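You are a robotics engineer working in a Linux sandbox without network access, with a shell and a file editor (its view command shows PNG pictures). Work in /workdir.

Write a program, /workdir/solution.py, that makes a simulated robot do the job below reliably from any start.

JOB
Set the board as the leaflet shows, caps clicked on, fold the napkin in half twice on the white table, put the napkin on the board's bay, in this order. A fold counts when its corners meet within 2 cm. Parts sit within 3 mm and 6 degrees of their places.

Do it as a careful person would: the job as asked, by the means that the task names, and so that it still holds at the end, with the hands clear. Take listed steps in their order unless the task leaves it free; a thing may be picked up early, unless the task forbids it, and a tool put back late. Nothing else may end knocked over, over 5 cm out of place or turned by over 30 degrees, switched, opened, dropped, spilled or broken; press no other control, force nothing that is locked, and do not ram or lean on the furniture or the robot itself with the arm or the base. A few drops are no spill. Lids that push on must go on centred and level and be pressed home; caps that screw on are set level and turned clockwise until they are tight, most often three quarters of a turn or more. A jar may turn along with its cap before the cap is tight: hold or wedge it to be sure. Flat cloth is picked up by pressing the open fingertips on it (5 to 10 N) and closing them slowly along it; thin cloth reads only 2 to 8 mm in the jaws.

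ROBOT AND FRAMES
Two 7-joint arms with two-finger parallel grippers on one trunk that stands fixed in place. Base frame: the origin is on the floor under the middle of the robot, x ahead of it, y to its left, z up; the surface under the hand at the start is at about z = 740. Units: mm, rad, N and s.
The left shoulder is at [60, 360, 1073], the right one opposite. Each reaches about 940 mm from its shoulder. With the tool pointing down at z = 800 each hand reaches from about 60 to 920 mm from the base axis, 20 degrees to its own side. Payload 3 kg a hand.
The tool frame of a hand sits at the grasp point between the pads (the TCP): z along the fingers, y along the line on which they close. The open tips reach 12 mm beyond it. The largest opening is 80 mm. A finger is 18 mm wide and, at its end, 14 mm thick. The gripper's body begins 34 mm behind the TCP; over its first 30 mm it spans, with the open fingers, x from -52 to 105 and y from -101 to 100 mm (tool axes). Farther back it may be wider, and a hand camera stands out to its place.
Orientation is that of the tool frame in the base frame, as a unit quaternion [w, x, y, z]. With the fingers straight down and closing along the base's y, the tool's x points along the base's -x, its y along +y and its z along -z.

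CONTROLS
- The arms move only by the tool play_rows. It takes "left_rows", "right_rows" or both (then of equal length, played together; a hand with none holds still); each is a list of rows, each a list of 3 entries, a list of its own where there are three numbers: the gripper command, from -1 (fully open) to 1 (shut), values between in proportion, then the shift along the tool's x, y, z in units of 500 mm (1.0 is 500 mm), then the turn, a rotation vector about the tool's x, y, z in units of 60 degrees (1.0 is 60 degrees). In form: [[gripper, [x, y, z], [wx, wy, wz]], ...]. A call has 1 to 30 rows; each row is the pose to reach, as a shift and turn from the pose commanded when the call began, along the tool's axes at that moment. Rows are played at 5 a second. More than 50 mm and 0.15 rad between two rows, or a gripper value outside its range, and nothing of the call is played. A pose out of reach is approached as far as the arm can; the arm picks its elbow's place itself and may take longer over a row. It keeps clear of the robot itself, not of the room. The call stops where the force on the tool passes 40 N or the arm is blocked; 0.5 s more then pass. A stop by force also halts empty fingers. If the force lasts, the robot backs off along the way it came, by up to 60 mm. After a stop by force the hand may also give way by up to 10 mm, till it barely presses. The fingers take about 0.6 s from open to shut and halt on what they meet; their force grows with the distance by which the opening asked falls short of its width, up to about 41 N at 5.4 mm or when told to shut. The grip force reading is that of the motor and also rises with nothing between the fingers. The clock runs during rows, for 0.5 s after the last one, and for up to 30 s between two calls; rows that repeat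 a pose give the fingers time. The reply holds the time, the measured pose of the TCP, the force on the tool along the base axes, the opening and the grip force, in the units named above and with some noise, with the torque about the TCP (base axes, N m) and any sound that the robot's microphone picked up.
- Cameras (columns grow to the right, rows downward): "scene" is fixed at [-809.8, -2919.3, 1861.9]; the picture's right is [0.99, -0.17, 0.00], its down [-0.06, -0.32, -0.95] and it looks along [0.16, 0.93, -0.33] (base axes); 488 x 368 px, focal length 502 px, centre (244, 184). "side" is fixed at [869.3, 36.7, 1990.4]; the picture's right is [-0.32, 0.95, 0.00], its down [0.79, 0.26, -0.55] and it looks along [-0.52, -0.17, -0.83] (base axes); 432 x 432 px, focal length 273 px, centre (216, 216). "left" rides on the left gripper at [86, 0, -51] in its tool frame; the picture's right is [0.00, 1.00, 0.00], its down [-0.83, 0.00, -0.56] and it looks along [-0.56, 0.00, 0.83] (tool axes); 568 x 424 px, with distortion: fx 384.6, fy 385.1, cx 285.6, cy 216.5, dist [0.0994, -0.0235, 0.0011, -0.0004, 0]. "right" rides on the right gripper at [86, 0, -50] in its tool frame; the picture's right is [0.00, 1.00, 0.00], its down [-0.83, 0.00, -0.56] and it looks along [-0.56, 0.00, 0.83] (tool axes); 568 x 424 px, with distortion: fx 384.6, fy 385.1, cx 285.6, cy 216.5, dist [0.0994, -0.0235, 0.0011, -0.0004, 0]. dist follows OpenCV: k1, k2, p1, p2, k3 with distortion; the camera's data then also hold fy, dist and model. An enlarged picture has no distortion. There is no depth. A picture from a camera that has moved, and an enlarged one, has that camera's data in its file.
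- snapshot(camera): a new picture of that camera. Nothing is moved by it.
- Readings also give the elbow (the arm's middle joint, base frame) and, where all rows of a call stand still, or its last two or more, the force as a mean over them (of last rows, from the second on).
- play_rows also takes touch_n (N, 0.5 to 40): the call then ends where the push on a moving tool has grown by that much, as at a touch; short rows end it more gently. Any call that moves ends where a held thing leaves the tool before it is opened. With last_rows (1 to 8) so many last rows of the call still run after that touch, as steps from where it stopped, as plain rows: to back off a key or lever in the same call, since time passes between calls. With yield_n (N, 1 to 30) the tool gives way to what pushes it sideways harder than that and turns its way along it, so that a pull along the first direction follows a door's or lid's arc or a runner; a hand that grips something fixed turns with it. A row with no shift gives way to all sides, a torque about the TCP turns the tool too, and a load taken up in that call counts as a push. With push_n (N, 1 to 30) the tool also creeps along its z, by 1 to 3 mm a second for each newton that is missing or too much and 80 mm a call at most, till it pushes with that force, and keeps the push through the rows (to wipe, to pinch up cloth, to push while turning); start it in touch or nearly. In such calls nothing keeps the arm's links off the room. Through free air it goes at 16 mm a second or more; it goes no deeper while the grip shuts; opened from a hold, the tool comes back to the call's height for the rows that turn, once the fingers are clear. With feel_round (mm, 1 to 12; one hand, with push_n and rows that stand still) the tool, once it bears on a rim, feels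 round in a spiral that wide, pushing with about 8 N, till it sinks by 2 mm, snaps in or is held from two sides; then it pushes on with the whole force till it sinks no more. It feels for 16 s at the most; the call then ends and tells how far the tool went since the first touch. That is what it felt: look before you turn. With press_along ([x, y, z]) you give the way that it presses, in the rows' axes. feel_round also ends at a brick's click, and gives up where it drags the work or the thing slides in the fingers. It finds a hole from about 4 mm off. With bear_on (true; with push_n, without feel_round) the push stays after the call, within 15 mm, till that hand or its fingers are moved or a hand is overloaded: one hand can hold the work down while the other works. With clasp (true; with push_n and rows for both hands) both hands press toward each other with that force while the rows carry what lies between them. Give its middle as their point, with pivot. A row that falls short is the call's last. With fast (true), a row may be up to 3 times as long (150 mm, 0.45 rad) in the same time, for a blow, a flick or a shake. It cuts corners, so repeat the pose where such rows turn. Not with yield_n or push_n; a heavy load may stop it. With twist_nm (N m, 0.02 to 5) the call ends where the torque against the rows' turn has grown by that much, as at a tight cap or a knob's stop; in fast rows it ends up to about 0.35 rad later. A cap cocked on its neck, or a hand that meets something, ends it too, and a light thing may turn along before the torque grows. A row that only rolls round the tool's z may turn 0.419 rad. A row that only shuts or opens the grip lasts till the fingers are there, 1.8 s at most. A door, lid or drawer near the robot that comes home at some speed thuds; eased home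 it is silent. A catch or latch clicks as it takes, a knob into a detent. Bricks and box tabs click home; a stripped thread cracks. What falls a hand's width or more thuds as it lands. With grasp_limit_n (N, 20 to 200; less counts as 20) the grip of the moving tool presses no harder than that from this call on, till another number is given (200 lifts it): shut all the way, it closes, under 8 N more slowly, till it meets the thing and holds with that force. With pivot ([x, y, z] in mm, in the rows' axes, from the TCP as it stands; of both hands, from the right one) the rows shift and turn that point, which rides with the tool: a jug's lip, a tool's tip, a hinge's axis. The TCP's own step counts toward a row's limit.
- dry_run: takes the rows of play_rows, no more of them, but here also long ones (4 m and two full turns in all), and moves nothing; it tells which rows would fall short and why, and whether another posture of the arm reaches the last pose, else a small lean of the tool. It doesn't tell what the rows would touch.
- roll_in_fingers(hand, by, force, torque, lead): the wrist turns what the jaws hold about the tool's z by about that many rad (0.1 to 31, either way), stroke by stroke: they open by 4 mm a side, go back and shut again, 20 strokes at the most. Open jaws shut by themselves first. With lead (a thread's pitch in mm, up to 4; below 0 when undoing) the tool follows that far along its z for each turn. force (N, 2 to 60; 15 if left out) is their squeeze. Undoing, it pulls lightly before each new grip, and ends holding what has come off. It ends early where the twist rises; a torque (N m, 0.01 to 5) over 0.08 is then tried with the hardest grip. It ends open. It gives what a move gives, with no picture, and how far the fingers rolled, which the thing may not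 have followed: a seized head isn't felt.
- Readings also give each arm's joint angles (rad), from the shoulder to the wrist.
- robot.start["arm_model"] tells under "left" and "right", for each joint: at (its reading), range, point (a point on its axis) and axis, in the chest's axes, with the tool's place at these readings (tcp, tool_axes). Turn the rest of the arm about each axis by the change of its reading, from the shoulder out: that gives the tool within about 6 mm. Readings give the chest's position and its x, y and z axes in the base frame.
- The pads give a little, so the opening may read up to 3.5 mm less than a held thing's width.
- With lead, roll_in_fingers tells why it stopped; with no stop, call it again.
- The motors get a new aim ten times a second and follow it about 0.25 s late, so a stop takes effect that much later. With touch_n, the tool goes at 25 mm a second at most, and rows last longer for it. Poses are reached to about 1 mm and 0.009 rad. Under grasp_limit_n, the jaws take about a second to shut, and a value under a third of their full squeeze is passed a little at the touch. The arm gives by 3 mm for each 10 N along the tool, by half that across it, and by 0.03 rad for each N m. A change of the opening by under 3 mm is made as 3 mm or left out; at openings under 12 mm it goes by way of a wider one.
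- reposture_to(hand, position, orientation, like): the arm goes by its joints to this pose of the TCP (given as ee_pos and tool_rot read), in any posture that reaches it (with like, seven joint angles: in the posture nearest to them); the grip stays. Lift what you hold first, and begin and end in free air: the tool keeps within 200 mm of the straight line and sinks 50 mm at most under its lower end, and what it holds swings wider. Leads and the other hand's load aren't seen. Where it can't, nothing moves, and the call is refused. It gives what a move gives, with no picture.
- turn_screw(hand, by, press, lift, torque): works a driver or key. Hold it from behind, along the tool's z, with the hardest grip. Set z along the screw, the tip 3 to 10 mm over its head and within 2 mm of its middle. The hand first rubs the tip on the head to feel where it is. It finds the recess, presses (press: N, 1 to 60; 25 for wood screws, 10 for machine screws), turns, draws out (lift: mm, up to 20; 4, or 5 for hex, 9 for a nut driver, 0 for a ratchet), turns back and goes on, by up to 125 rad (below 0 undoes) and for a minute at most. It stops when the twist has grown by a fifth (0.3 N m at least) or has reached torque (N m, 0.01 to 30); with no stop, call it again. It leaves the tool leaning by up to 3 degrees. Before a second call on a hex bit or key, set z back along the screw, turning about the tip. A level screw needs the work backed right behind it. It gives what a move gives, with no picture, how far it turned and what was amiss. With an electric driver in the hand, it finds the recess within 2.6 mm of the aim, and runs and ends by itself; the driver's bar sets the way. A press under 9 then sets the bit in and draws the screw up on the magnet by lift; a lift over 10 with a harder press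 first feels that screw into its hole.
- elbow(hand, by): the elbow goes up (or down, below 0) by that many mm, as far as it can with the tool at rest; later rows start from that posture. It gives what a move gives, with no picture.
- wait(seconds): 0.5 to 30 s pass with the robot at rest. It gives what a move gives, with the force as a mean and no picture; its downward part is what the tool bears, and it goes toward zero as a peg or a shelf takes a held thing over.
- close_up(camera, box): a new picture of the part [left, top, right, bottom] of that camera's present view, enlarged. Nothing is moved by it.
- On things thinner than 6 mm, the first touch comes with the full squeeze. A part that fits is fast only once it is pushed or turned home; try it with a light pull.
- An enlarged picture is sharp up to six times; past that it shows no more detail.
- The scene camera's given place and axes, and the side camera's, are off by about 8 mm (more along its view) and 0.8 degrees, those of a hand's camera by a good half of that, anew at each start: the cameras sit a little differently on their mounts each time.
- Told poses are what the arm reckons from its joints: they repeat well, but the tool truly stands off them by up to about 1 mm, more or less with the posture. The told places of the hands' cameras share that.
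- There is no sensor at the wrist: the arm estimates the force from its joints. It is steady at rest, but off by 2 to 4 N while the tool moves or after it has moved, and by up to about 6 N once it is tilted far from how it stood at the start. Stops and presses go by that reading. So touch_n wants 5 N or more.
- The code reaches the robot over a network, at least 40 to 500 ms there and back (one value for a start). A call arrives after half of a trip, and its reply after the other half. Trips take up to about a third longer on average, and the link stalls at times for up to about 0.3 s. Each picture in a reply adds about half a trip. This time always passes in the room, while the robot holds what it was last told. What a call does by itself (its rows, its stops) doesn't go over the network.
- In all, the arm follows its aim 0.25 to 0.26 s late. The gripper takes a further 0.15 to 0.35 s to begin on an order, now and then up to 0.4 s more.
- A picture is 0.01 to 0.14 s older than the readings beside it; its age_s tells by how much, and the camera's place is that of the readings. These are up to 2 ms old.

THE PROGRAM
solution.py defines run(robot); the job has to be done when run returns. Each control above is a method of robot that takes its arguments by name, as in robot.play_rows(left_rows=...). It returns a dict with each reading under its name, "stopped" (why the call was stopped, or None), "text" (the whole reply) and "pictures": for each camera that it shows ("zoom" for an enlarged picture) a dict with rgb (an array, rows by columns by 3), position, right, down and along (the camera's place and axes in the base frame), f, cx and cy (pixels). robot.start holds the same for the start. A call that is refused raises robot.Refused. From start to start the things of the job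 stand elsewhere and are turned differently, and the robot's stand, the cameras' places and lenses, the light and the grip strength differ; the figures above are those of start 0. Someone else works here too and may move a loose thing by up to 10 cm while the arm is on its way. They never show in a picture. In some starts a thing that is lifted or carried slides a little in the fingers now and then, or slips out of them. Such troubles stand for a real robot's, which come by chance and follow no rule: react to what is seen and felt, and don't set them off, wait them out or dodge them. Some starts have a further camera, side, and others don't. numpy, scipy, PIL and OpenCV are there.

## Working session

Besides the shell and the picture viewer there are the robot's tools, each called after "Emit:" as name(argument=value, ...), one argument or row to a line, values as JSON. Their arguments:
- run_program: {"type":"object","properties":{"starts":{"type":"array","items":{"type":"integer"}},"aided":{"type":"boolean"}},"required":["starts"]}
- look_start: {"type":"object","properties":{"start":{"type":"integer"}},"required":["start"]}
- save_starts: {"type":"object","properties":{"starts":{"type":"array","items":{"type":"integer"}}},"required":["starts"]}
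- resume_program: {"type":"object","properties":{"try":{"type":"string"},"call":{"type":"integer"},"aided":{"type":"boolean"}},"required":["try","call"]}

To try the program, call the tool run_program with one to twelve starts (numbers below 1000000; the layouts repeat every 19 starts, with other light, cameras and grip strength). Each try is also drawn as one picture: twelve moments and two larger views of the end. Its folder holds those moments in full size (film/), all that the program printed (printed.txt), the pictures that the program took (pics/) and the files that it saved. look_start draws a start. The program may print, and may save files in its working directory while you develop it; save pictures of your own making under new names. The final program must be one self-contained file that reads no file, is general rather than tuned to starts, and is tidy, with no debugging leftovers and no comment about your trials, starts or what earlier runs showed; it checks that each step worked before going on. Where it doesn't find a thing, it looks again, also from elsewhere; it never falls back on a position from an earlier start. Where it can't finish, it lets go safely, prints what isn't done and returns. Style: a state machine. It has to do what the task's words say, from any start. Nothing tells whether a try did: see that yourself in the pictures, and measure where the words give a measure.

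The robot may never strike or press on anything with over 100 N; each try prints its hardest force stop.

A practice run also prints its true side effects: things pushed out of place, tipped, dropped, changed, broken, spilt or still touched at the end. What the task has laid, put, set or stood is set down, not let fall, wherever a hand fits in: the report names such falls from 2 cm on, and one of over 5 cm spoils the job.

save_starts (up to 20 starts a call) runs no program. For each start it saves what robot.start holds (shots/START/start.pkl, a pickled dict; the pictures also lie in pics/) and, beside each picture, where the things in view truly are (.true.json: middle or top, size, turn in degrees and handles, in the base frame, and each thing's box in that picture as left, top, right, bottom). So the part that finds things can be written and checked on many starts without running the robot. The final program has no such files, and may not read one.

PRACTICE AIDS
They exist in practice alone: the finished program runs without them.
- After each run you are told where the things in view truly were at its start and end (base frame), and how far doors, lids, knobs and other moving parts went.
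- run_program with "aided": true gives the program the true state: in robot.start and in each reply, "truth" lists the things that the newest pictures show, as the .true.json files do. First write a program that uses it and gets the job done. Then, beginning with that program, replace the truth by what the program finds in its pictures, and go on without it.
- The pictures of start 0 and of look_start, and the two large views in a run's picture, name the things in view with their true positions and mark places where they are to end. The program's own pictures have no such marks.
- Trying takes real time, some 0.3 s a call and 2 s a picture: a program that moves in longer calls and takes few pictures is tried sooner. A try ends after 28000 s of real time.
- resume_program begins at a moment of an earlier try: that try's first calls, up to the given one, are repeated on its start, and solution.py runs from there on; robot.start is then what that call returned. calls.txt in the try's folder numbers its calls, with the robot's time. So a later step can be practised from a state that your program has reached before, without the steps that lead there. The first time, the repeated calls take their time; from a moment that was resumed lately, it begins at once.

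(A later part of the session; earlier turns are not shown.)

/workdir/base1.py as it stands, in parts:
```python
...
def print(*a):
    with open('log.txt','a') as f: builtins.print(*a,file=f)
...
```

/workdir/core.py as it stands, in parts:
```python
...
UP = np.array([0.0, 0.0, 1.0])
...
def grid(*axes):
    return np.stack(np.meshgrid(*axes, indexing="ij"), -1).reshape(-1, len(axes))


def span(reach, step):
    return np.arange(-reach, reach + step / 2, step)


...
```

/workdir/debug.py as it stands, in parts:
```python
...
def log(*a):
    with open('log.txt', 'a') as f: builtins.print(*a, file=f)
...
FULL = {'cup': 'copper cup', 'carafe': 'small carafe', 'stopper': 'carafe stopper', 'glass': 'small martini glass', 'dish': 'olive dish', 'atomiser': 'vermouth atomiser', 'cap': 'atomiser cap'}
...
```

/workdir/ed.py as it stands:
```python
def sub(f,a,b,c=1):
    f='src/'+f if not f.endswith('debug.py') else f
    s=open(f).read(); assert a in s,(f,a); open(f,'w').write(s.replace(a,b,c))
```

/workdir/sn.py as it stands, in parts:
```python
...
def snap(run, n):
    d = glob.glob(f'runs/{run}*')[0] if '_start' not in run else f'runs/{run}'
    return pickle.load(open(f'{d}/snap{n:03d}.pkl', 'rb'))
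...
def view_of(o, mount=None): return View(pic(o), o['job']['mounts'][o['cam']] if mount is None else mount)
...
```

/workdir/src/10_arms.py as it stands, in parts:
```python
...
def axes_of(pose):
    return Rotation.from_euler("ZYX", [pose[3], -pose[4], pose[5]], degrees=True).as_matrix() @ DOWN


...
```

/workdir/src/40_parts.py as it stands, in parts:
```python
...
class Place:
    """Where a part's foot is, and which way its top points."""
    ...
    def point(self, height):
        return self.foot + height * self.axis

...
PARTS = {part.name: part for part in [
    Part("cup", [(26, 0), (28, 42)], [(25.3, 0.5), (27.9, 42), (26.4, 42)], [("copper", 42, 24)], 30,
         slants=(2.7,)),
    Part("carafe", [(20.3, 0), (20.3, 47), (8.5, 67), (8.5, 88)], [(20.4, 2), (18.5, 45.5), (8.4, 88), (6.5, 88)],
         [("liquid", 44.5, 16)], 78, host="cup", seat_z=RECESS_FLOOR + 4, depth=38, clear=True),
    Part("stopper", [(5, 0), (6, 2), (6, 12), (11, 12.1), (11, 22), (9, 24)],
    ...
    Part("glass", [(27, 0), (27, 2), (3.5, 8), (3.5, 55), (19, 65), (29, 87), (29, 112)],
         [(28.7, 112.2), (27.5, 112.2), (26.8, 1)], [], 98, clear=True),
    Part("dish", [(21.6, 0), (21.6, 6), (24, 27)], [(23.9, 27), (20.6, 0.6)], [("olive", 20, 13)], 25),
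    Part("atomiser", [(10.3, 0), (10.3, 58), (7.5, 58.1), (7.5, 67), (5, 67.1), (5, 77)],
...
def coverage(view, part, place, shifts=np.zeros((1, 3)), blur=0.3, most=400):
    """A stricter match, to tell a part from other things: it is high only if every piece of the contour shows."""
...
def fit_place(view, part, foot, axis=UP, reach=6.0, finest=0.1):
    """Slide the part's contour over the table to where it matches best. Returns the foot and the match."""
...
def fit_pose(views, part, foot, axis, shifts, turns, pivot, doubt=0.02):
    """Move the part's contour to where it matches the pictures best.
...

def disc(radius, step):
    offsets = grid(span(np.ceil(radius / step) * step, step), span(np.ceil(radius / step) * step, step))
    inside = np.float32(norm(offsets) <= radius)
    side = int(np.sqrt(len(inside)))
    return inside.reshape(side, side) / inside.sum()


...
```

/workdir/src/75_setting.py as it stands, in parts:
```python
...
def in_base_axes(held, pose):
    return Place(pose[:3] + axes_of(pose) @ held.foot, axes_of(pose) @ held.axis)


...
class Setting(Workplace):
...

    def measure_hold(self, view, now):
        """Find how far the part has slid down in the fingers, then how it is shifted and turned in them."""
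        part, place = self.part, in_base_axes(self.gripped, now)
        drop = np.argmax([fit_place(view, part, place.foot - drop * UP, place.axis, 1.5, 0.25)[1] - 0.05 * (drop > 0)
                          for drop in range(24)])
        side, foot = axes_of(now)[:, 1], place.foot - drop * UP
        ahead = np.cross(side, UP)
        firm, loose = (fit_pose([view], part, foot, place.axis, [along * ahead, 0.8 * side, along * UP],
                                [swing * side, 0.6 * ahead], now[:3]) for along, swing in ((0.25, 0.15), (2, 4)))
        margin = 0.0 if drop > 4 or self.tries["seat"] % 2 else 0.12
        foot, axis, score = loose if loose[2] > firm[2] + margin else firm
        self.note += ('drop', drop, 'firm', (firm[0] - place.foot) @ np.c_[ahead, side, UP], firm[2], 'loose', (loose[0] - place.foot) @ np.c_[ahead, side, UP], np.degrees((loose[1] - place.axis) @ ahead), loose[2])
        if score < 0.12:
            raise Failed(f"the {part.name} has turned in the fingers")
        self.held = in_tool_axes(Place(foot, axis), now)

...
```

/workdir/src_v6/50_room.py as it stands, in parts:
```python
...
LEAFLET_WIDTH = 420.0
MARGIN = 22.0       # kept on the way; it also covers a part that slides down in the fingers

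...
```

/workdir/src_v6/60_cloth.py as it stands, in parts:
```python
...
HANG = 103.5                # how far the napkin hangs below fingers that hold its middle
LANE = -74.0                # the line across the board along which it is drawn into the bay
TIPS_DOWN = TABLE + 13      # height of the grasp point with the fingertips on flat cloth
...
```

```bash
cd /workdir; cat src/80_folding.py src/90_job.py
```

```text
# ---------------------------------------------------------------- folding the napkin

class Folding(Workplace):
    """The states that fold the napkin and bring it to the bay. Each move ends with a look at the napkin."""

    def expect(self, middle, angle, size):
        """Say how the napkin should lie now; its x axis points from the first fold to the open edge."""
        self.napkin = Outline(None, vec(*middle[:2], TABLE), angle, size * vec(1, 1))
        return self.look_at_napkin

    def look_at_napkin(self):
        """Look from above till all of the napkin has been seen, and go on according to how it lies."""
        if self.napkin is None:
            self.expect(on_board(self.board, -45, 300), self.board[2], NAPKIN)
        near, angle, views = self.napkin.middle, self.napkin.angle, []
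        for x, y in [(0, 0)] + [(x, y) for y in (0, 150, -150) for x in (-100, 100)]:
            views.append(self.look("left", near + vec(x, y, 0), 400 if views else 190 + 0.75 * self.napkin.size.max()))
            napkin = napkin_outline(views, self.whites["left"], near, ground(self.board, near) + 3, angle)
            if napkin and napkin.whole:
                break
        else:
            raise Failed("the napkin is not to be seen")
        self.napkin = napkin
        self.note = (napkin.middle[:2], napkin.angle, napkin.size, napkin.area / napkin.size.prod())
        x, y = in_board_axes(self.board, napkin.middle) - vec(LANE, 0)
        if napkin.fits(NAPKIN + 7, 12):
            return self.pinch_middle
        if napkin.fits(vec(NAPKIN / 2 + 2, NAPKIN + 4), 14):
            return self.pinch_end
        if not napkin.fits(NAPKIN / 2 + 3, 20):
            raise Failed("the napkin is not folded true")
        if np.hypot(x, y) < 40:
            self.home.append("napkin")
            return self.check_board
        if abs(napkin.angle - self.board[2] - 135) > 8 or abs(x) > 15 or not -18 < y - self.P["y"] < 40:
            return self.turn_napkin
        return self.pinch_corner

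    def bear_on(self, poses, opening, force):
        """Set the open fingertips down on the cloth and press, if it still lies as it was seen."""
        arms = self.arms
        arms.openings.update({hand: opening for hand in poses})
        for above, step in ((40, 45), (7, 17)):
            arms.follow({hand: [shifted(pose, above * UP)] for hand, pose in poses.items()}, step=step)
        if not all(lies_as_seen(self.view(hand), self.whites[hand], self.napkin) for hand in poses):
            raise Failed("the napkin is not where it was seen")
        arms.follow({hand: [pose] for hand, pose in poses.items()}, step=3)
        arms.grip(list(poses), *[opening] * 4, push_n=force, grasp_limit_n=200)

    def sweep(self, way, force, last):
        """Close the left hand along the cloth, while the finger ahead keeps it pinned."""
        arms = self.arms
        start, first = arms.pose("left"), arms.openings["left"]
        openings = np.repeat(np.linspace(first, 12, 9)[1:], 2)
        for _ in range(5):
            poses = [at_height(shifted(start, way * (first - opening) / 2), arms.pose("left")[2]) for opening in openings]
            stop = arms.play({"left": arms.rows("left", poses, openings)}, push_n=force)
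            openings = openings[openings < arms.width("left") + 1]
            if "passed its limit" not in stop or not len(openings):
                break
        arms.grip_pushing("left", force, last, last)

    def side_by_side(self, middle, angle, z, apart=232):
        """Poses of both hands on a line across the napkin, closing along the angle, cameras outward."""
        return {hand: pose_of(vec(*middle[:2], z) + side * apart / 2 * level(angle + 90), angle - side * 90)
                for hand, side in zip(HANDS, (-1, 1))}

    def move_both(self, middle, angle, z, step):
        paths = {hand: [pose] for hand, pose in self.side_by_side(middle, angle, z).items()}
        self.arms.follow(paths, step=step, cloth=True)

    def pinch_middle(self):
        """Pinch up the napkin's middle line with both hands."""
        arms, napkin = self.arms, self.napkin
        middle = np.mean([napkin.corner(direction) for direction in (45, 135, 225, 315)], 0)
        above = self.side_by_side(middle, napkin.angle, TABLE + 200, 260)
        self.travel("left", above["left"])
        arms.move("right", above["right"])
        self.tries["pleat"] += 1
        opening, thickest = PLEAT_TRIES[min(self.tries["pleat"], len(PLEAT_TRIES)) - 1]
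        self.bear_on(self.side_by_side(middle, napkin.angle, TIPS_DOWN), self.P.get("w1", opening), 10)
        arms.grip_pushing(HANDS, 10, 0, 0)
        self.note = ([arms.width(hand) for hand in HANDS],)
        if not (1 < arms.width("right") < thickest and 1 < arms.width("left") < 4.6):
            arms.grip_pushing(HANDS, 5, 20, 40, 54, 60)
            raise Failed("the fingers did not take one clean pleat")
        self.move_both(middle, napkin.angle, TIPS_DOWN + HANG + 21, 12)
        return self.first_fold

    def first_fold(self):
        """Lay down the napkin that hangs by its middle, drawing the fold towards the robot."""
        angle, end = self.board[2], on_board(self.board, np.clip(430 - self.board[0], -115, -45), 290)
        self.move_both(end + 1.35 * HANG * level(angle), angle, TIPS_DOWN + HANG + 21, 6)
        self.move_both(end, angle, TIPS_DOWN + 5, 10.5)
        self.arms.grip(HANDS, 30, OPEN, OPEN)
        self.move_both(end, angle, TABLE + 180, 36)
        return self.expect(end + 50 * level(angle), angle, vec(NAPKIN / 2, NAPKIN))

    def pinch_end(self):
        """Take both layers of the folded napkin's left end."""
        left, right = self.napkin.corner(45), self.napkin.corner(-45)
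        along = unit(left - right)
        point = left + 63 * np.cross(UP, along) + (5 - 53 / 2) * along
        pose = at_height(pose_of(point, heading(along) - 90, 0, -1.2), TIPS_DOWN)
        self.travel("left", shifted(pose, 60 * UP))
        self.bear_on({"left": pose}, 53, 8)
        self.sweep(-along, 8, 4)
        self.note = (self.arms.width("left"),)
        if not 3 < self.arms.width("left") < 7.8 or self.arms.squeeze("left") < 1.5:
            self.undo_sweep(-along, 53)
            raise Failed("the fingers did not take both layers cleanly")
        return self.second_fold

    def undo_sweep(self, way, opening):
        start = self.arms.pose("left")
        openings = np.linspace(12, opening + 8, 10)
        poses = [shifted(start, -way * (width - 12) / 2) for width in openings]
        self.arms.play({"left": self.arms.rows("left", poses, openings)}, push_n=5)
        self.arms.openings["left"] = opening + 8

    def second_fold(self):
        """Carry that end over in an arc, lay it on the other end, and smooth the corners down."""
        arms, napkin = self.arms, self.napkin
        left, right = napkin.corner(45), napkin.corner(-45)
        along, start = unit(left - right), arms.pose("left")
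        angle, radius = heading(along) - 90, (start[:3] - (left + right) / 2) @ along
        arc = [pose_of(vec(*start[:2], TIPS_DOWN + 1 + 12 * t) + 0.9 * radius * np.sin(np.pi * t) * UP
                       - (radius + self.P["over"] / 2) * (1 - np.cos(np.pi * t)) * along, angle)
               for t in np.linspace(0, 1, 25)[1:]]
        self.expect(napkin.point(0, -NAPKIN / 4), angle, NAPKIN / 2)
        arms.move("left", *arc, cloth=True)
        arms.grip("left", 20, 40, 40)
        arms.shift("left", 70 * UP, step=20)
        corner = at_height(pose_of(right + 16 * along + 15 * np.cross(UP, along), angle - 90), TIPS_DOWN + 4)
        arms.openings["left"] = 30
        arms.move("left", shifted(corner, 43 * UP))
        arms.move("left", corner, step=8)
        arms.grip("left", *[30] * 4, push_n=5)
        arms.shift("left", 60 * UP, step=8)
        return self.look_at_napkin

    def turn_napkin(self):
        """Press on the napkin and slide it round till its closed corner, where all layers join, faces the bay."""
        arms, napkin = self.arms, self.napkin
        goal, angle = on_board(self.board, LANE, self.P["y"]), self.board[2] + 135
        swing = angle - napkin.angle
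        pose = pose_of(napkin.point(0, 0, TIPS_DOWN + 4), -swing / 2)
        self.travel("left", shifted(pose, 60 * UP))
        self.bear_on({"left": pose}, 60, 8)
        arms.move("left", pose_of(vec(*goal[:2], arms.pose("left")[2]), swing / 2), step=5, push_n=8)
        arms.shift("left", 70 * UP, step=20)
        return self.expect(goal, angle, NAPKIN / 2)

    def pinch_corner(self):
        """Take all four layers at the closed corner."""
        napkin = self.napkin
        back = level(napkin.angle - 45)
        depth = napkin.border @ back[:2]
        tip = vec(*napkin.border[abs(depth - depth.min() - 22) < 3].mean(0), TIPS_DOWN + 3) - 22 * back
        inside, opening = self.P["ins"], self.P["ins"] + 14
        pose = pose_of(tip + (inside - opening / 2) * back, napkin.angle - 135, 0, self.P["roll"])
        self.travel("left", shifted(pose, 60 * UP))
        self.bear_on({"left": pose}, opening, self.P["f"])
        self.sweep(back, self.P["f"], self.P["last"])
        self.note = (self.arms.width("left"),)
        if not 2.2 < self.arms.width("left") < self.P["most"]:
            self.undo_sweep(back, opening)
            raise Failed("the fingers did not take the corner cleanly")
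        return self.drag_into_bay

    def drag_into_bay(self):
        """Lift that corner over the board's rim and draw the rest after it, so that the layers trail alike."""
        arms, start = self.arms, self.arms.pose("left")
        z, back = self.P["z"], level(self.board[2] + 90)
        end = pose_of(on_board(self.board, LANE, -64, z), self.board[2])
        self.probe("pinched")
        arms.move("left", at_height(shifted(start, -8 * back), z), step=8, cloth=True)
        self.probe("lifted")
        arms.move("left", shifted(end, 25 * back), step=10, cloth=True)
        arms.move("left", at_height(end, BAY_FLOOR + 19), step=6, cloth=True)
        self.probe("down")
        arms.grip("left", 18, 26, 26)
        arms.shift("left", 80 * UP, step=20)
        return self.expect(on_board(self.board, *BAY_MIDDLE), self.napkin.angle, NAPKIN / 2)


# ---------------------------------------------------------------- the job

class Job(Setting, Folding):
    """The state machine."""
    P = dict(over=5, ins=33, f=14, z=794, most=10, y=250, roll=0, last=6)

    def run(self):
        state = self.find_board
        while state:
            try:
                state = state()
            except Exception as trouble:
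                print(f"{state.__name__}: {trouble}")
                self.tries["trouble"] += 1
                self.tries[str(trouble)] += 1
                self.stuck = self.stuck or self.tries["trouble"] > 20 or self.tries[str(trouble)] > 5
                self.slipped = isinstance(trouble, Dropped)
                state = self.recover if self.tries["trouble"] < 25 else self.report

    stuck = slipped = False

    def recover(self):
        """After a trouble: get rid of what is held, rise, and take the job up again where it stands."""
        arms = self.arms
        if self.held is not None:
            hand = self.plan.hand
            if not self.slipped and arms.width(hand) > 4:
                return self.put_back
            self.lose(self.part, in_base_axes(self.held, arms.pose(hand)).foot)
            self.held = None
        for hand in HANDS:
            pose = arms.pose(hand)
            if stretch(hand, pose) > STRETCH[1] + 3:
                arms.shift(hand, 30 * UP - 30 * level(arm_heading(hand, pose)))
            if pose[2] < TABLE + 170:
                arms.grip(hand, *[min(OPEN, max(arms.openings[hand], arms.width(hand) + 12))] * 2)
                arms.move(hand, within_reach(hand, shifted(arms.pose(hand), 60 * UP)), step=12)
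        if self.stuck:
            return self.finish
        return self.look_at_napkin if self.napkin and "napkin" not in self.home else self.choose

    def finish(self):
        for hand in HANDS:
            self.arms.openings[hand] = OPEN
            self.park(hand)
        return self.report

    def report(self):
        undone = [name for name in [*PARTS, "napkin"] if name not in self.home]
        print(f"Not done: {', '.join(undone)}." if undone else "The board is set and the napkin lies in its bay.")


def run(robot):
    Job(robot).run()
```

```bash
cd /workdir; cat t31.py; cat ed.py; cat sn.py; cat cs.py; cat st.sh
```

```text
# in-hand fit scores in the logs
import glob,re,numpy as np
R={}
for d in sorted(glob.glob('runs/04[13]*')):
    for m in re.finditer(r'NOTE align (\w+) .*drop (\d+) firm \[.*?\] ([\d.]+) loose \[.*?\] (\S+) ([\d.]+)',open(d+'/log.txt').read()):
        R.setdefault(m[1],[]).append((max(float(m[3]),float(m[5])),int(m[2]),float(m[4]),d[-3:]))
for k,v in R.items(): print(k,len(v),'median %.2f'%np.median([x[0] for x in v]),sorted(v)[:7],'drops',[(x[1],x[3]) for x in v if x[1]])
def sub(f,a,b,c=1):
    f='src/'+f if not f.endswith('debug.py') else f
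    s=open(f).read(); assert a in s,(f,a); open(f,'w').write(s.replace(a,b,c))
# helpers for looking at snapshots of the real program
import pickle, glob, numpy as np, cv2, sys
from core import *
np.set_printoptions(suppress=True, precision=1, linewidth=220)
def snap(run, n):
    d = glob.glob(f'runs/{run}*')[0] if '_start' not in run else f'runs/{run}'
    return pickle.load(open(f'{d}/snap{n:03d}.pkl', 'rb'))
def pic(o): return o['pictures'].get(o['cam']) or o['pictures']['zoom']
def view_of(o, mount=None): return View(pic(o), o['job']['mounts'][o['cam']] if mount is None else mount)
def dots(img, view, pts, col=(0,255,0), s=1):
    for p in view.project(pts):
        if abs(p).max() < 1e4: cv2.circle(img, (int((p[0]+.5)*s*16-8), int((p[1]+.5)*s*16-8)), 12, col, -1, cv2.LINE_AA, 4)
    return img
def canvas(view, s=1): return cv2.resize(np.uint8(view.rgb), None, fx=s, fy=s, interpolation=cv2.INTER_CUBIC)
def sheet(imgs, cols, out='v/a.png', s=1):
    h = max(i.shape[0] for i in imgs); w = max(i.shape[1] for i in imgs)
    rows = -(-len(imgs)//cols); S = np.zeros((rows*h, cols*w, 3), np.uint8)
    for k, i in enumerate(imgs): S[k//cols*h:k//cols*h+i.shape[0], k%cols*w:k%cols*w+i.shape[1]] = i
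    if s != 1: S = cv2.resize(S, None, fx=s, fy=s, interpolation=cv2.INTER_AREA)
    cv2.imwrite(out, S[..., ::-1])
def label(img, t): cv2.putText(img, str(t), (4, 18), 0, 0.6, (255, 255, 0), 2); cv2.putText(img, str(t), (4, 18), 0, 0.6, (0, 0, 0), 1); return img
if __name__ == '__main__':
    run, cols, s = sys.argv[1], int(sys.argv[2]), float(sys.argv[3])
    sheet([label(pic(snap(run, int(n)))['rgb'].copy(), n) for n in sys.argv[4:]], cols, s=s)
# cloth summary: python cs.py RUN [-v]
import sys,glob,re,numpy as np
for d in sorted(glob.glob('runs/'+sys.argv[1]+'*')):
    out=[]; par=''; prev=''; cur=''; fresh=False
    for l in open(d+'/log.txt'):
        if l.startswith('PARAM'): par=l[6:].strip().replace("'",'').replace(': ','=').replace(' ','')
        elif l.startswith('STATE'): prev,cur=cur,l.split()[1]; fresh=True
        elif l.startswith('PROBE'): prev=l.split()[1]; fresh=2
        elif l.startswith('  SHOT') and '[[' in l and (cur=='look_at_napkin' and fresh or fresh==2):
            fresh=False
            C=np.array(eval(l[l.index('[['):l.index(']]')+2]))
            sp=max(np.linalg.norm(a-b) for a in C for b in C)
            if sp>300: continue
            if sp>200: sp=min(max(np.linalg.norm(C[0]-C[3]),np.linalg.norm(C[1]-C[2])),max(np.linalg.norm(C[0]-C[1]),np.linalg.norm(C[3]-C[2]))); out.append('%s:%d'%(prev[:4],sp)); continue
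            out.append('%s:%d'%(prev[:4],sp)+(str((C-C[2])[[0,1,3],:2].tolist()).replace(' ','').replace('],[',' ')[1:-1] if '-v' in sys.argv else ''))
        elif l.startswith('NOTE pinch'): out.append('w='+(l[l.index('['):].strip().replace(' ','') if 'middle' in l else l.split()[-1]))
        elif l.startswith('FAIL'): out.append('X'+l[l.index("')")+2:].strip().replace(' ','') if 'did not take' in l else 'FAIL('+l[l.index('(')+2:][:36].strip()+')')
        elif 'STOP' in l and 'push on a moving' not in l and ('pinch' in cur or 'fold' in cur or 'napkin' in cur or 'drag' in cur): out.append('!'+('L' if 'left the' in l else 'F' if 'its limit' in l else l[l.index('STOP'):][:40].strip()))
    n=int(d.split('start')[1]); print(n,'L%d'%(n%19),par,' '.join(out))
#!/bin/bash
# st.sh RUNPREFIX [regex]
for d in runs/$1*; do echo "== $d"; grep -E "${2:-NOTE|FAIL|>}" $d/log.txt | cut -c1-${3:-200}; done
```

```bash
cd /workdir; cat > e1.py <<'E'
from ed import sub
sub('75_setting.py', '''    def measure_hold(self, view, now):
        """Find how far the part has slid down in the fingers, then how it is shifted and turned in them."""
        part, place = self.part, in_base_axes(self.gripped, now)
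''', '''    def measure_hold(self, view, now):
        """Find how far the part has slid down in the fingers, then how it is shifted and turned in them."""
        part, place = self.part, in_base_axes(self.gripped, now)
''')
sub('40_parts.py', '''def disc(radius, step):''', '''def fit_swung(view, part, place, pivot, hinge):
    """Where a part is that may have slid far along its axis and swung far round a hinge, as fit_pose tells it."""
    guesses = []
    for angle in span(42, 6):
        swing = Rotation.from_rotvec(np.radians(angle) * hinge).as_matrix()
        foot, axis = pivot + swing @ (place.foot - pivot), swing @ place.axis
        shifts = grid(np.arange(0, 28, 2), span(9, 3)) @ np.array([-axis, np.cross(hinge, axis)])
        scores = coverage(view, part, Place(foot, axis), shifts, 1.2, 150)
        guesses.append((scores.max(), foot + shifts[scores.argmax()], axis))
    guesses.sort(key=lambda guess: -guess[0])
    fits = [fit_pose([view], part, foot, axis, [2 * axis, 2 * np.cross(hinge, axis), 0.8 * hinge], [3 * hinge], pivot)
            for _, foot, axis in guesses[:4]]
    return max(fits, key=lambda fit: fit[2])


def disc(radius, step):''')
E
python e1.py; ./build.sh; grep -n "SHOT 3[4-9]\|SHOT 4[0-2]\|NOTE align" runs/043_start843/log.txt | cut -c1-260
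cat > t32.py <<'E'
from sn import *
import re,time
def test(run,n):
    o=snap(run,n); v=view_of(o); j=o['job']; part=PARTS[j['part']]; now=j['poses'][o['cam']]
    held=Place(*j['held']); held=Place(held.foot,held.axis)
    place=in_base_axes(held,now); side=axes_of(now)[:,1]; ahead=np.cross(side,UP)
    t=time.time(); foot,axis,s=fit_swung(v,part,place,now[:3],side)
    s0=fit_place(v,part,place.foot,place.axis,1.5,0.25)[1]
    T={t['name']:t for t in o.get('truth',[])}
    from solution import FULL
    tr=T.get(FULL[part.name],{})
    print(run,n,part.name,'s0 %.2f wide %.2f'%(s0,s),'mid',Place(foot,axis).point(part.height/2),'swing %.1f'%np.degrees(np.arcsin((axis-place.axis)@ahead)),'cov %.2f %.2f'%(coverage(v,part,place)[0],coverage(v,part,Place(foot,axis))[0]),'true',tr.get('centre'),tr.get('tilt'),'%.1fs'%(time.time()-t))
if __name__=='__main__':
  for n in (36,38,40): test('043_start843',n)
  for d in sorted(glob.glob('runs/043*'))[:6]:
    for m in re.finditer(r'SHOT (\d+) \w+ align',open(d+'/log.txt').read()): test(d[5:],int(m[1]))
E
python t32.py
```

```text
88:NOTE align cup [-0.14, 0.16, -0.07] 0.59 drop 0 firm [0.26, 0.84, 0.24] 0.45 loose [0.82, 0.85, -0.27] 0.2 0.47
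121:NOTE align carafe [0.4, -0.43, 0.07] 0.74 [-0.15, -0.06, 0.0] 0.33 drop 0 firm [-0.01, 0.42, -0.01] 0.37 loose [0.17, 0.39, -0.24] -0.1 0.38
170:NOTE align stopper [-0.05, 0.13, 0.02] 0.76 [-0.19, -0.3, 0.0] 0.44 drop 0 firm [0.0, 1.26, 0.05] 0.48 loose [-0.47, 1.25, 0.35] 0.19 0.49
205:  SHOT 34 left choose [716.0, 170.0, 796.0] tilt 0
209:  SHOT 35 left grasp [716.0, 170.0, 796.0] tilt 0
218:  SHOT 36 left align [576.0, -125.0, 823.0] tilt 24
219:NOTE align glass [1.0, -1.36, -0.34] 0.62 drop 17 firm [-0.21, -0.34, -17.04] 0.16 loose [-1.69, -0.27, -16.89] 0.41 0.2
227:  SHOT 37 left set_down [579.0, -128.0, 822.0] tilt 25
232:  SHOT 38 left align [579.0, -127.0, 839.0] tilt 25
233:NOTE align glass [0.4, 0.16, 0.11] 0.59 drop 0 firm [0.03, 0.26, 0.02] 0.04 loose [4.27, 0.03, -0.49] -2.12 0.14
236:  SHOT 39 left set_down [577.0, -126.0, 823.0] tilt 27
241:  SHOT 40 left align [577.0, -126.0, 824.0] tilt 27
242:NOTE align glass [-0.41, -0.04, -0.05] 0.65 drop 17 firm [-0.14, 0.12, -17.01] 0.17 loose [-1.8, 0.12, -16.97] 0.69 0.2
250:  SHOT 41 left set_down [577.0, -126.0, 823.0] tilt 26
255:  SHOT 42 left align [577.0, -125.0, 840.0] tilt 26
256:NOTE align glass [0.09, 0.1, -0.0] 0.62 drop 22 firm [-0.05, -0.16, -22.0] 0.1 loose [-9.71, -0.01, -23.26] 4.32 0.18
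268:NOTE align glass [-0.08, -0.17, 0.05] 0.63 drop 7 firm [0.02, 0.3, -6.98] 0.11 loose [-3.0, -0.1, -7.26] 1.67 0.14
278:NOTE align glass [0.04, -0.19, -0.05] 0.61 drop 22 firm [0.03, -0.51, -22.01] 0.1 loose [-8.62, -1.07, -21.75] 3.85 0.24
043_start843 36 glass s0 0.12 wide 0.24 mid [ 591.9 -144.8  823.8] swing 5.6 cov 0.01 0.06 true [576.0, -125.0, 823.0] 24 1.1s
043_start843 38 glass s0 0.09 wide 0.21 mid [ 590.6 -143.7  813.7] swing -5.0 cov 0.03 0.15 true [579.0, -127.0, 839.0] 25 1.0s
043_start843 40 glass s0 0.06 wide 0.21 mid [ 576.8 -130.6  820.2] swing 28.7 cov 0.02 0.11 true [577.0, -126.0, 824.0] 27 1.1s
043_start836 28 cup s0 0.27 wide 0.30 mid [ 636.8 -222.2  788.3] swing 31.8 cov 0.05 0.10 true [639.0, -222.0, 805.0] 0 0.9s
043_start836 32 carafe s0 0.32 wide 0.37 mid [ 641.5 -221.   858.8] swing -0.5 cov 0.12 0.23 true [640.0, -222.0, 859.0] 0 0.9s
043_start836 36 carafe s0 0.32 wide 0.34 mid [ 642.6 -220.4  857.4] swing 0.1 cov 0.11 0.22 true [640.0, -222.0, 859.0] 0 0.9s
043_start836 42 stopper s0 0.31 wide 0.20 mid [ 493.  -160.8  771.4] swing -25.4 cov 0.06 0.11 true [479.0, -148.0, 788.0] 1 0.6s
043_start836 46 stopper s0 0.42 wide 0.31 mid [ 650.9 -216.8  871.8] swing -3.5 cov 0.14 0.19 true [639.0, -220.0, 880.0] 0 0.6s
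043_start836 51 glass s0 0.23 wide 0.23 mid [643.6 -96.2 815.3] swing -4.7 cov 0.04 0.08 true [639.0, -93.0, 840.0] 0 1.0s
043_start836 55 dish s0 0.34 wide 0.21 mid [ 596.1 -153.3  773.4] swing -24.7 cov 0.05 0.14 true [581.0, -156.0, 798.0] 1 0.5s
043_start836 59 atomiser s0 0.33 wide 0.19 mid [ 571.8 -230.9  794.7] swing -7.5 cov 0.07 0.14 true [573.0, -233.0, 822.0] 0 0.9s
043_start836 61 atomiser s0 0.36 wide 0.20 mid [ 572.3 -232.4  795.6] swing -10.2 cov 0.08 0.17 true [574.0, -234.0, 822.0] 0 0.9s
043_start836 73 cap s0 0.38 wide 0.24 mid [ 577.1 -232.8  855.9] swing 36.7 cov 0.11 0.15 true [575.0, -234.0, 864.0] 1 0.6s
043_start838 21 cup s0 0.14 wide 0.21 mid [ 704.9 -270.   779.6] swing -36.0 cov 0.02 0.10 true [691.0, -271.0, 805.0] 0 0.8s
043_start838 25 carafe s0 0.38 wide 0.41 mid [ 692.5 -271.8  860.3] swing -0.4 cov 0.16 0.19 true [691.0, -272.0, 861.0] 0 0.9s
043_start838 31 stopper s0 0.42 wide 0.32 mid [ 689.4 -272.   876.7] swing -22.2 cov 0.10 0.15 true [690.0, -271.0, 880.0] 0 0.6s
043_start838 36 glass s0 0.25 wide 0.22 mid [ 695.1 -147.   816.3] swing -3.3 cov 0.04 0.11 true [691.0, -144.0, 840.0] 0 1.1s
043_start838 40 dish s0 0.35 wide 0.20 mid [ 635.3 -204.9  785.7] swing 15.2 cov 0.02 0.14 true [631.0, -205.0, 797.0] 0 0.5s
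043_start838 44 atomiser s0 0.33 wide 0.24 mid [ 621.5 -282.3  795.2] swing -7.9 cov 0.06 0.24 true [623.0, -284.0, 822.0] 0 0.9s
043_start838 50 cap s0 0.39 wide 0.30 mid [ 628.6 -284.8  848.6] swing -29.5 cov 0.05 0.17 true [626.0, -284.0, 865.0] 1 0.5s
043_start838 52 cap s0 0.35 wide 0.28 mid [ 625.3 -283.9  851.8] swing -36.3 cov 0.08 0.16 true [625.0, -284.0, 864.0] 3 0.5s
043_start839 23 cap s0 0.44 wide 0.40 mid [634.8 -46.6 784.9] swing 8.8 cov 0.16 0.28 true [630.0, -50.0, 787.0] 1 0.6s
043_start839 27 cup s0 0.15 wide 0.13 mid [567.5 -51.6 778.7] swing -31.0 cov 0.03 0.09 true [559.0, -47.0, 796.0] 0 0.8s
043_start839 31 cup s0 0.40 wide 0.28 mid [ 784.6 -119.3  788.1] swing 34.7 cov 0.07 0.14 true [791.0, -119.0, 806.0] 0 0.9s
043_start841 21 cup s0 0.25 wide 0.19 mid [ 698.3 -219.1  779.1] swing -31.3 cov 0.06 0.13 true [689.0, -221.0, 805.0] 0 0.8s
043_start841 25 carafe s0 0.35 wide 0.27 mid [ 695.5 -220.   851.4] swing -6.2 cov 0.11 0.18 true [689.0, -221.0, 860.0] 0 0.9s
043_start841 31 stopper s0 0.32 wide 0.17 mid [ 542.8 -164.1  767.3] swing -24.4 cov 0.10 0.10 true [528.0, -151.0, 787.0] 0 0.6s
043_start841 35 stopper s0 0.41 wide 0.20 mid [ 673.1 -224.6  882.8] swing 40.0 cov 0.09 0.12 true [689.0, -220.0, 881.0] 0 0.6s
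043_start841 40 glass s0 0.28 wide 0.21 mid [688.5 -95.8 816.9] swing -6.1 cov 0.07 0.11 true [687.0, -96.0, 839.0] 0 1.1s
043_start841 44 dish s0 0.36 wide 0.26 mid [ 643.6 -153.1  772.3] swing -16.5 cov 0.09 0.18 true [634.0, -153.0, 798.0] 1 0.5s
043_start841 48 atomiser s0 0.40 wide 0.26 mid [ 618.5 -237.1  797.5] swing -7.2 cov 0.09 0.21 true [623.0, -233.0, 823.0] 0 0.9s
043_start841 55 cap s0 0.32 wide 0.51 mid [ 528.5 -149.5  791.1] swing 0.7 cov 0.07 0.17 true [528.0, -149.0, 791.0] 100 0.5s
043_start841 60 cap s0 0.57 wide 0.64 mid [ 525.9 -145.9  788.5] swing 12.5 cov 0.20 0.62 true [526.0, -144.0, 790.0] 13 0.5s
043_start841 65 cap s0 0.47 wide 0.27 mid [ 613.1 -236.6  860.1] swing 41.9 cov 0.10 0.19 true [624.0, -233.0, 864.0] 1 0.6s
043_start843 21 cup s0 0.31 wide 0.19 mid [ 593.1 -265.6  790.6] swing 16.9 cov 0.05 0.16 true [591.0, -270.0, 804.0] 1 0.9s
043_start843 25 carafe s0 0.37 wide 0.37 mid [ 590.2 -269.5  860.3] swing -0.1 cov 0.26 0.34 true [590.0, -271.0, 861.0] 1 1.0s
043_start843 31 stopper s0 0.48 wide 0.33 mid [ 593.6 -266.8  879.3] swing -13.2 cov 0.17 0.21 true [589.0, -269.0, 881.0] 0 0.6s
043_start843 36 glass s0 0.12 wide 0.24 mid [ 591.9 -144.8  823.8] swing 5.6 cov 0.01 0.06 true [576.0, -125.0, 823.0] 24 1.1s
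043_start843 38 glass s0 0.09 wide 0.21 mid [ 590.6 -143.7  813.7] swing -5.0 cov 0.03 0.15 true [579.0, -127.0, 839.0] 25 1.1s
043_start843 40 glass s0 0.06 wide 0.21 mid [ 576.8 -130.6  820.2] swing 28.7 cov 0.02 0.11 true [577.0, -126.0, 824.0] 27 1.1s
043_start843 42 glass s0 0.09 wide 0.23 mid [ 588.3 -141.5  824.9] swing -0.2 cov 0.03 0.13 true [577.0, -125.0, 840.0] 26 1.0s
043_start843 44 glass s0 0.13 wide 0.26 mid [ 587.1 -140.4  827.8] swing 0.8 cov 0.04 0.17 true [582.0, -129.0, 845.0] 22 1.1s
043_start843 46 glass s0 0.11 wide 0.19 mid [ 591.1 -142.9  814.7] swing -3.5 cov 0.03 0.15 true [580.0, -126.0, 830.0] 25 1.1s
043_start843 48 glass s0 0.06 wide 0.11 mid [744.5 164.  802.9] swing -24.6 cov 0.02 0.12 true [702.0, 182.0, 822.0] 23 1.0s
043_start844 21 cup s0 0.11 wide 0.16 mid [ 739.3 -222.1  778.6] swing 17.5 cov 0.04 0.10 true [740.0, -221.0, 805.0] 0 0.8s
043_start844 25 carafe s0 0.34 wide 0.26 mid [ 743.8 -220.1  855.7] swing -6.6 cov 0.13 0.18 true [741.0, -221.0, 861.0] 0 0.9s
043_start844 31 stopper s0 0.39 wide 0.20 mid [ 725.3 -223.3  884.6] swing 39.3 cov 0.07 0.15 true [741.0, -220.0, 880.0] 1 0.6s
043_start844 36 glass s0 0.23 wide 0.20 mid [744.  -97.8 814.2] swing -4.2 cov 0.04 0.12 true [739.0, -94.0, 840.0] 0 1.1s
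043_start844 40 dish s0 0.22 wide 0.31 mid [ 586.4 -148.4  787.7] swing 2.4 cov 0.07 0.19 true [582.0, -150.0, 789.0] 4 0.5s
043_start844 44 dish s0 0.31 wide 0.30 mid [ 686.3 -153.8  791.9] swing 3.3 cov 0.06 0.11 true [683.0, -154.0, 797.0] 0 0.5s
043_start844 48 atomiser s0 0.25 wide 0.21 mid [ 668.1 -231.7  796.5] swing -8.4 cov 0.06 0.19 true [673.0, -234.0, 822.0] 0 0.9s
043_start844 54 cap s0 0.40 wide 0.30 mid [ 674.6 -236.4  861.9] swing 6.6 cov 0.09 0.24 true [672.0, -233.0, 864.0] 0 0.5s
```

```bash
cd /workdir; cat > e1.py <<'E'
from ed import sub
import re
s=open('src/40_parts.py').read()
s=s[:s.index('def fit_swung')]+s[s.index('def disc(radius, step):'):]
open('src/40_parts.py','w').write(s)
sub('50_room.py','MARGIN = 22.0','MARGIN = 27.0')
sub('40_parts.py','[("copper", 42, 24)], 30,','[("copper", 42, 24)], 26,')
sub('40_parts.py','(26.8, 1)], [], 98, clear','(26.8, 1)], [], 93, clear')
sub('40_parts.py','[("olive", 20, 13)], 25)','[("olive", 20, 13)], 24)')
sub('60_cloth.py','LANE = -74.0','LANE = -62.0')
sub('80_folding.py','if np.hypot(x, y) < 40:','if np.hypot(x, y) < 50:')
sub('90_job.py','over=5, ins=33, f=14, z=794, most=10, y=250, roll=0','over=3, ins=33, f=14, z=794, most=10, y=250, roll=1.2')
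E
python e1.py; ./build.sh; grep -n "depth() + 22\|depth + 22\|22 \* UP" src/*.py; cat ps.py | head -40
```

```text
src/75_setting.py:266:        way = route(hand, pick, shifted(put, 22 * UP), self.bulk(), self.obstacles(without=part.name), 0.8)
src/75_setting.py:348:        way = route(hand, self.arms.pose(hand), self.over_goal(self.depth() + 22), self.bulk(), self.obstacles(), 0.8)
src/75_setting.py:421:        self.move_held(at_height(arms.pose(hand), self.over_goal(depth + 22)[2]), step=6)
# offline planner simulation on the true layouts
import pickle,sys,time,numpy as np
from core import *
np.set_printoptions(suppress=True, precision=0, linewidth=220)
L=pickle.load(open('layouts.pkl','rb'))
class R: start={}
def make(n):
    l=L[n]; j=Job(R()); j.board=B=vec(*l['board']['centre'][:2],0)
    a=l['leaflet']['yaw']+90; foot=vec(*(vec(*l['leaflet']['centre'])-96*level(a))[:2],a)
    j.fixed=[leaflet_obstacle(foot,6),leaflet_obstacle(vec(*on_board(B,295,-520)[:2],0),5),Obstacle(on_board(B,0,-800),TABLE+108,(600,490),0)]
    j.fixed+=[Obstacle(vec(*l['holder']['centre'][:2]),TABLE+12,(19,52),0),Obstacle(on_board(B,25,590),TABLE+35,(184,54),0)]
    for k in PARTS: j.places[k]=Place(vec(*l[k]['centre'][:2],TABLE),UP)
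    j.make_room=lambda h:None; j.arms.can_follow=lambda *a:True; j.doubtful=set(); j.surveyed=True
    return j
def play(j,out):
    for _ in range(20):
        if len(j.home)==7: return True
        s=j.choose()
        if s.__name__!='approach': out.append(f'{j.part.name}:{s.__name__.upper()}'); return False
        p=j.plan; out.append(f"{j.part.name}{'' if p.final else '*'}:{p.hand[0]}{p.cost:.0f}/{p.pick[4]:.0f}")
        j.places[j.part.name]=j.seat_of(j.part) if p.final else p.goal
        if p.final: j.home.append(j.part.name)
if __name__=='__main__':
    for n in map(int,sys.argv[1:] or range(19)):
        out=[]; t=time.time(); ok=play(make(n),out); print(n,ok,' '.join(out),'%.0fs'%(time.time()-t))
```

```bash
cd /workdir; sed -i 's/self.over_goal(self.depth() + 22)/self.over_goal(self.depth() + MARGIN)/; s/self.over_goal(depth + 22)/self.over_goal(depth + MARGIN)/; s/shifted(put, 22 \* UP)/shifted(put, MARGIN * UP)/' src/75_setting.py; ./build.sh; timeout 550 python ps.py; cp -r src src_v7
```

```text
0 True cup:r5/0 carafe:r0/0 stopper*:l24/0 stopper:r7/0 glass:l0/0 dish:r17/0 atomiser:l3/7 cap:r16/0 21s
1 True cup:r21/14 carafe:r0/0 stopper:l30/27 glass:l0/0 dish:r17/0 atomiser:r3/0 cap:r16/0 19s
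2 True cup:r13/7 carafe:r0/0 stopper:r7/0 glass:l4/14 dish:r17/0 atomiser:r3/0 cap:r22/0 15s
3 True cap*:r62/21 cup*:l29/21 cup:r6/0 carafe:r4/14 stopper*:l22/0 stopper:r8/0 glass:l4/14 dish:r17/0 atomiser:r3/0 cap:r14/0 27s
4 True cup*:l27/14 cup:r4/0 carafe:r0/0 stopper:r10/7 glass:l2/7 dish:r19/0 atomiser:r6/14 cap:r14/0 22s
5 True cup:r16/7 carafe:r0/0 stopper*:l22/0 stopper:r7/0 glass:l2/7 dish:r16/0 atomiser:r4/0 cap:l23/14 23s
6 True cup:r8/0 carafe:r0/0 stopper*:l24/0 stopper:r7/0 glass:l4/14 dish:r14/0 atomiser:r4/0 cap:r28/21 21s
7 True cup:r7/0 carafe:r0/0 stopper:r7/0 glass:l0/0 dish:r14/0 atomiser:r5/14 cap:r17/0 18s
8 True cup:r23/7 carafe:r0/0 stopper:r7/0 glass:l5/14 dish*:r43/27 dish:r14/0 atomiser:r4/0 cap:l32/27 20s
9 True cup*:l29/21 cup:r4/0 carafe:r0/0 stopper*:l33/14 stopper:r7/0 glass:l2/7 dish:r16/0 atomiser:r4/14 cap:l24/14 22s
10 True cup:r19/7 carafe:r0/0 stopper*:l37/14 stopper:r7/0 glass:l5/14 dish:r18/0 atomiser:r5/0 cap:r18/0 19s
11 True cup:r7/0 carafe:r2/0 stopper:r7/0 glass:l0/0 dish:r14/0 atomiser:r6/0 cap:r16/0 16s
12 True cup:l6/0 carafe:r0/0 stopper:l7/0 glass:l0/0 dish:r15/0 atomiser:l2/0 cap:l14/0 18s
13 True cup:r6/0 carafe:r0/0 stopper:r19/21 glass:l4/14 dish:r16/0 atomiser:r3/0 cap:r14/0 16s
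14 True cup*:l28/0 cup:r6/0 carafe:r0/0 stopper:r14/14 glass:l0/0 dish:r16/0 atomiser:r3/0 cap:r14/0 20s
15 True cup*:l22/0 cup:r5/0 carafe:r0/0 stopper:r12/7 glass:l5/14 dish:r16/0 atomiser:r4/0 cap:r20/7 21s
16 True cup:r7/0 carafe:r0/0 stopper:r7/0 glass:l0/0 dish:r14/0 atomiser:l3/0 cap:r14/0 19s
17 True cup*:l28/0 cup:r4/0 carafe:r0/0 stopper:r12/7 glass:l1/0 dish*:l25/7 dish:r14/0 atomiser:r7/14 cap*:l24/0 cap:r14/0 22s
18 True cup*:l25/0 cup:r4/0 carafe:r0/0 stopper:r10/0 glass:l1/0 dish:r17/0 atomiser:r4/7 cap:l18/7 23s
```

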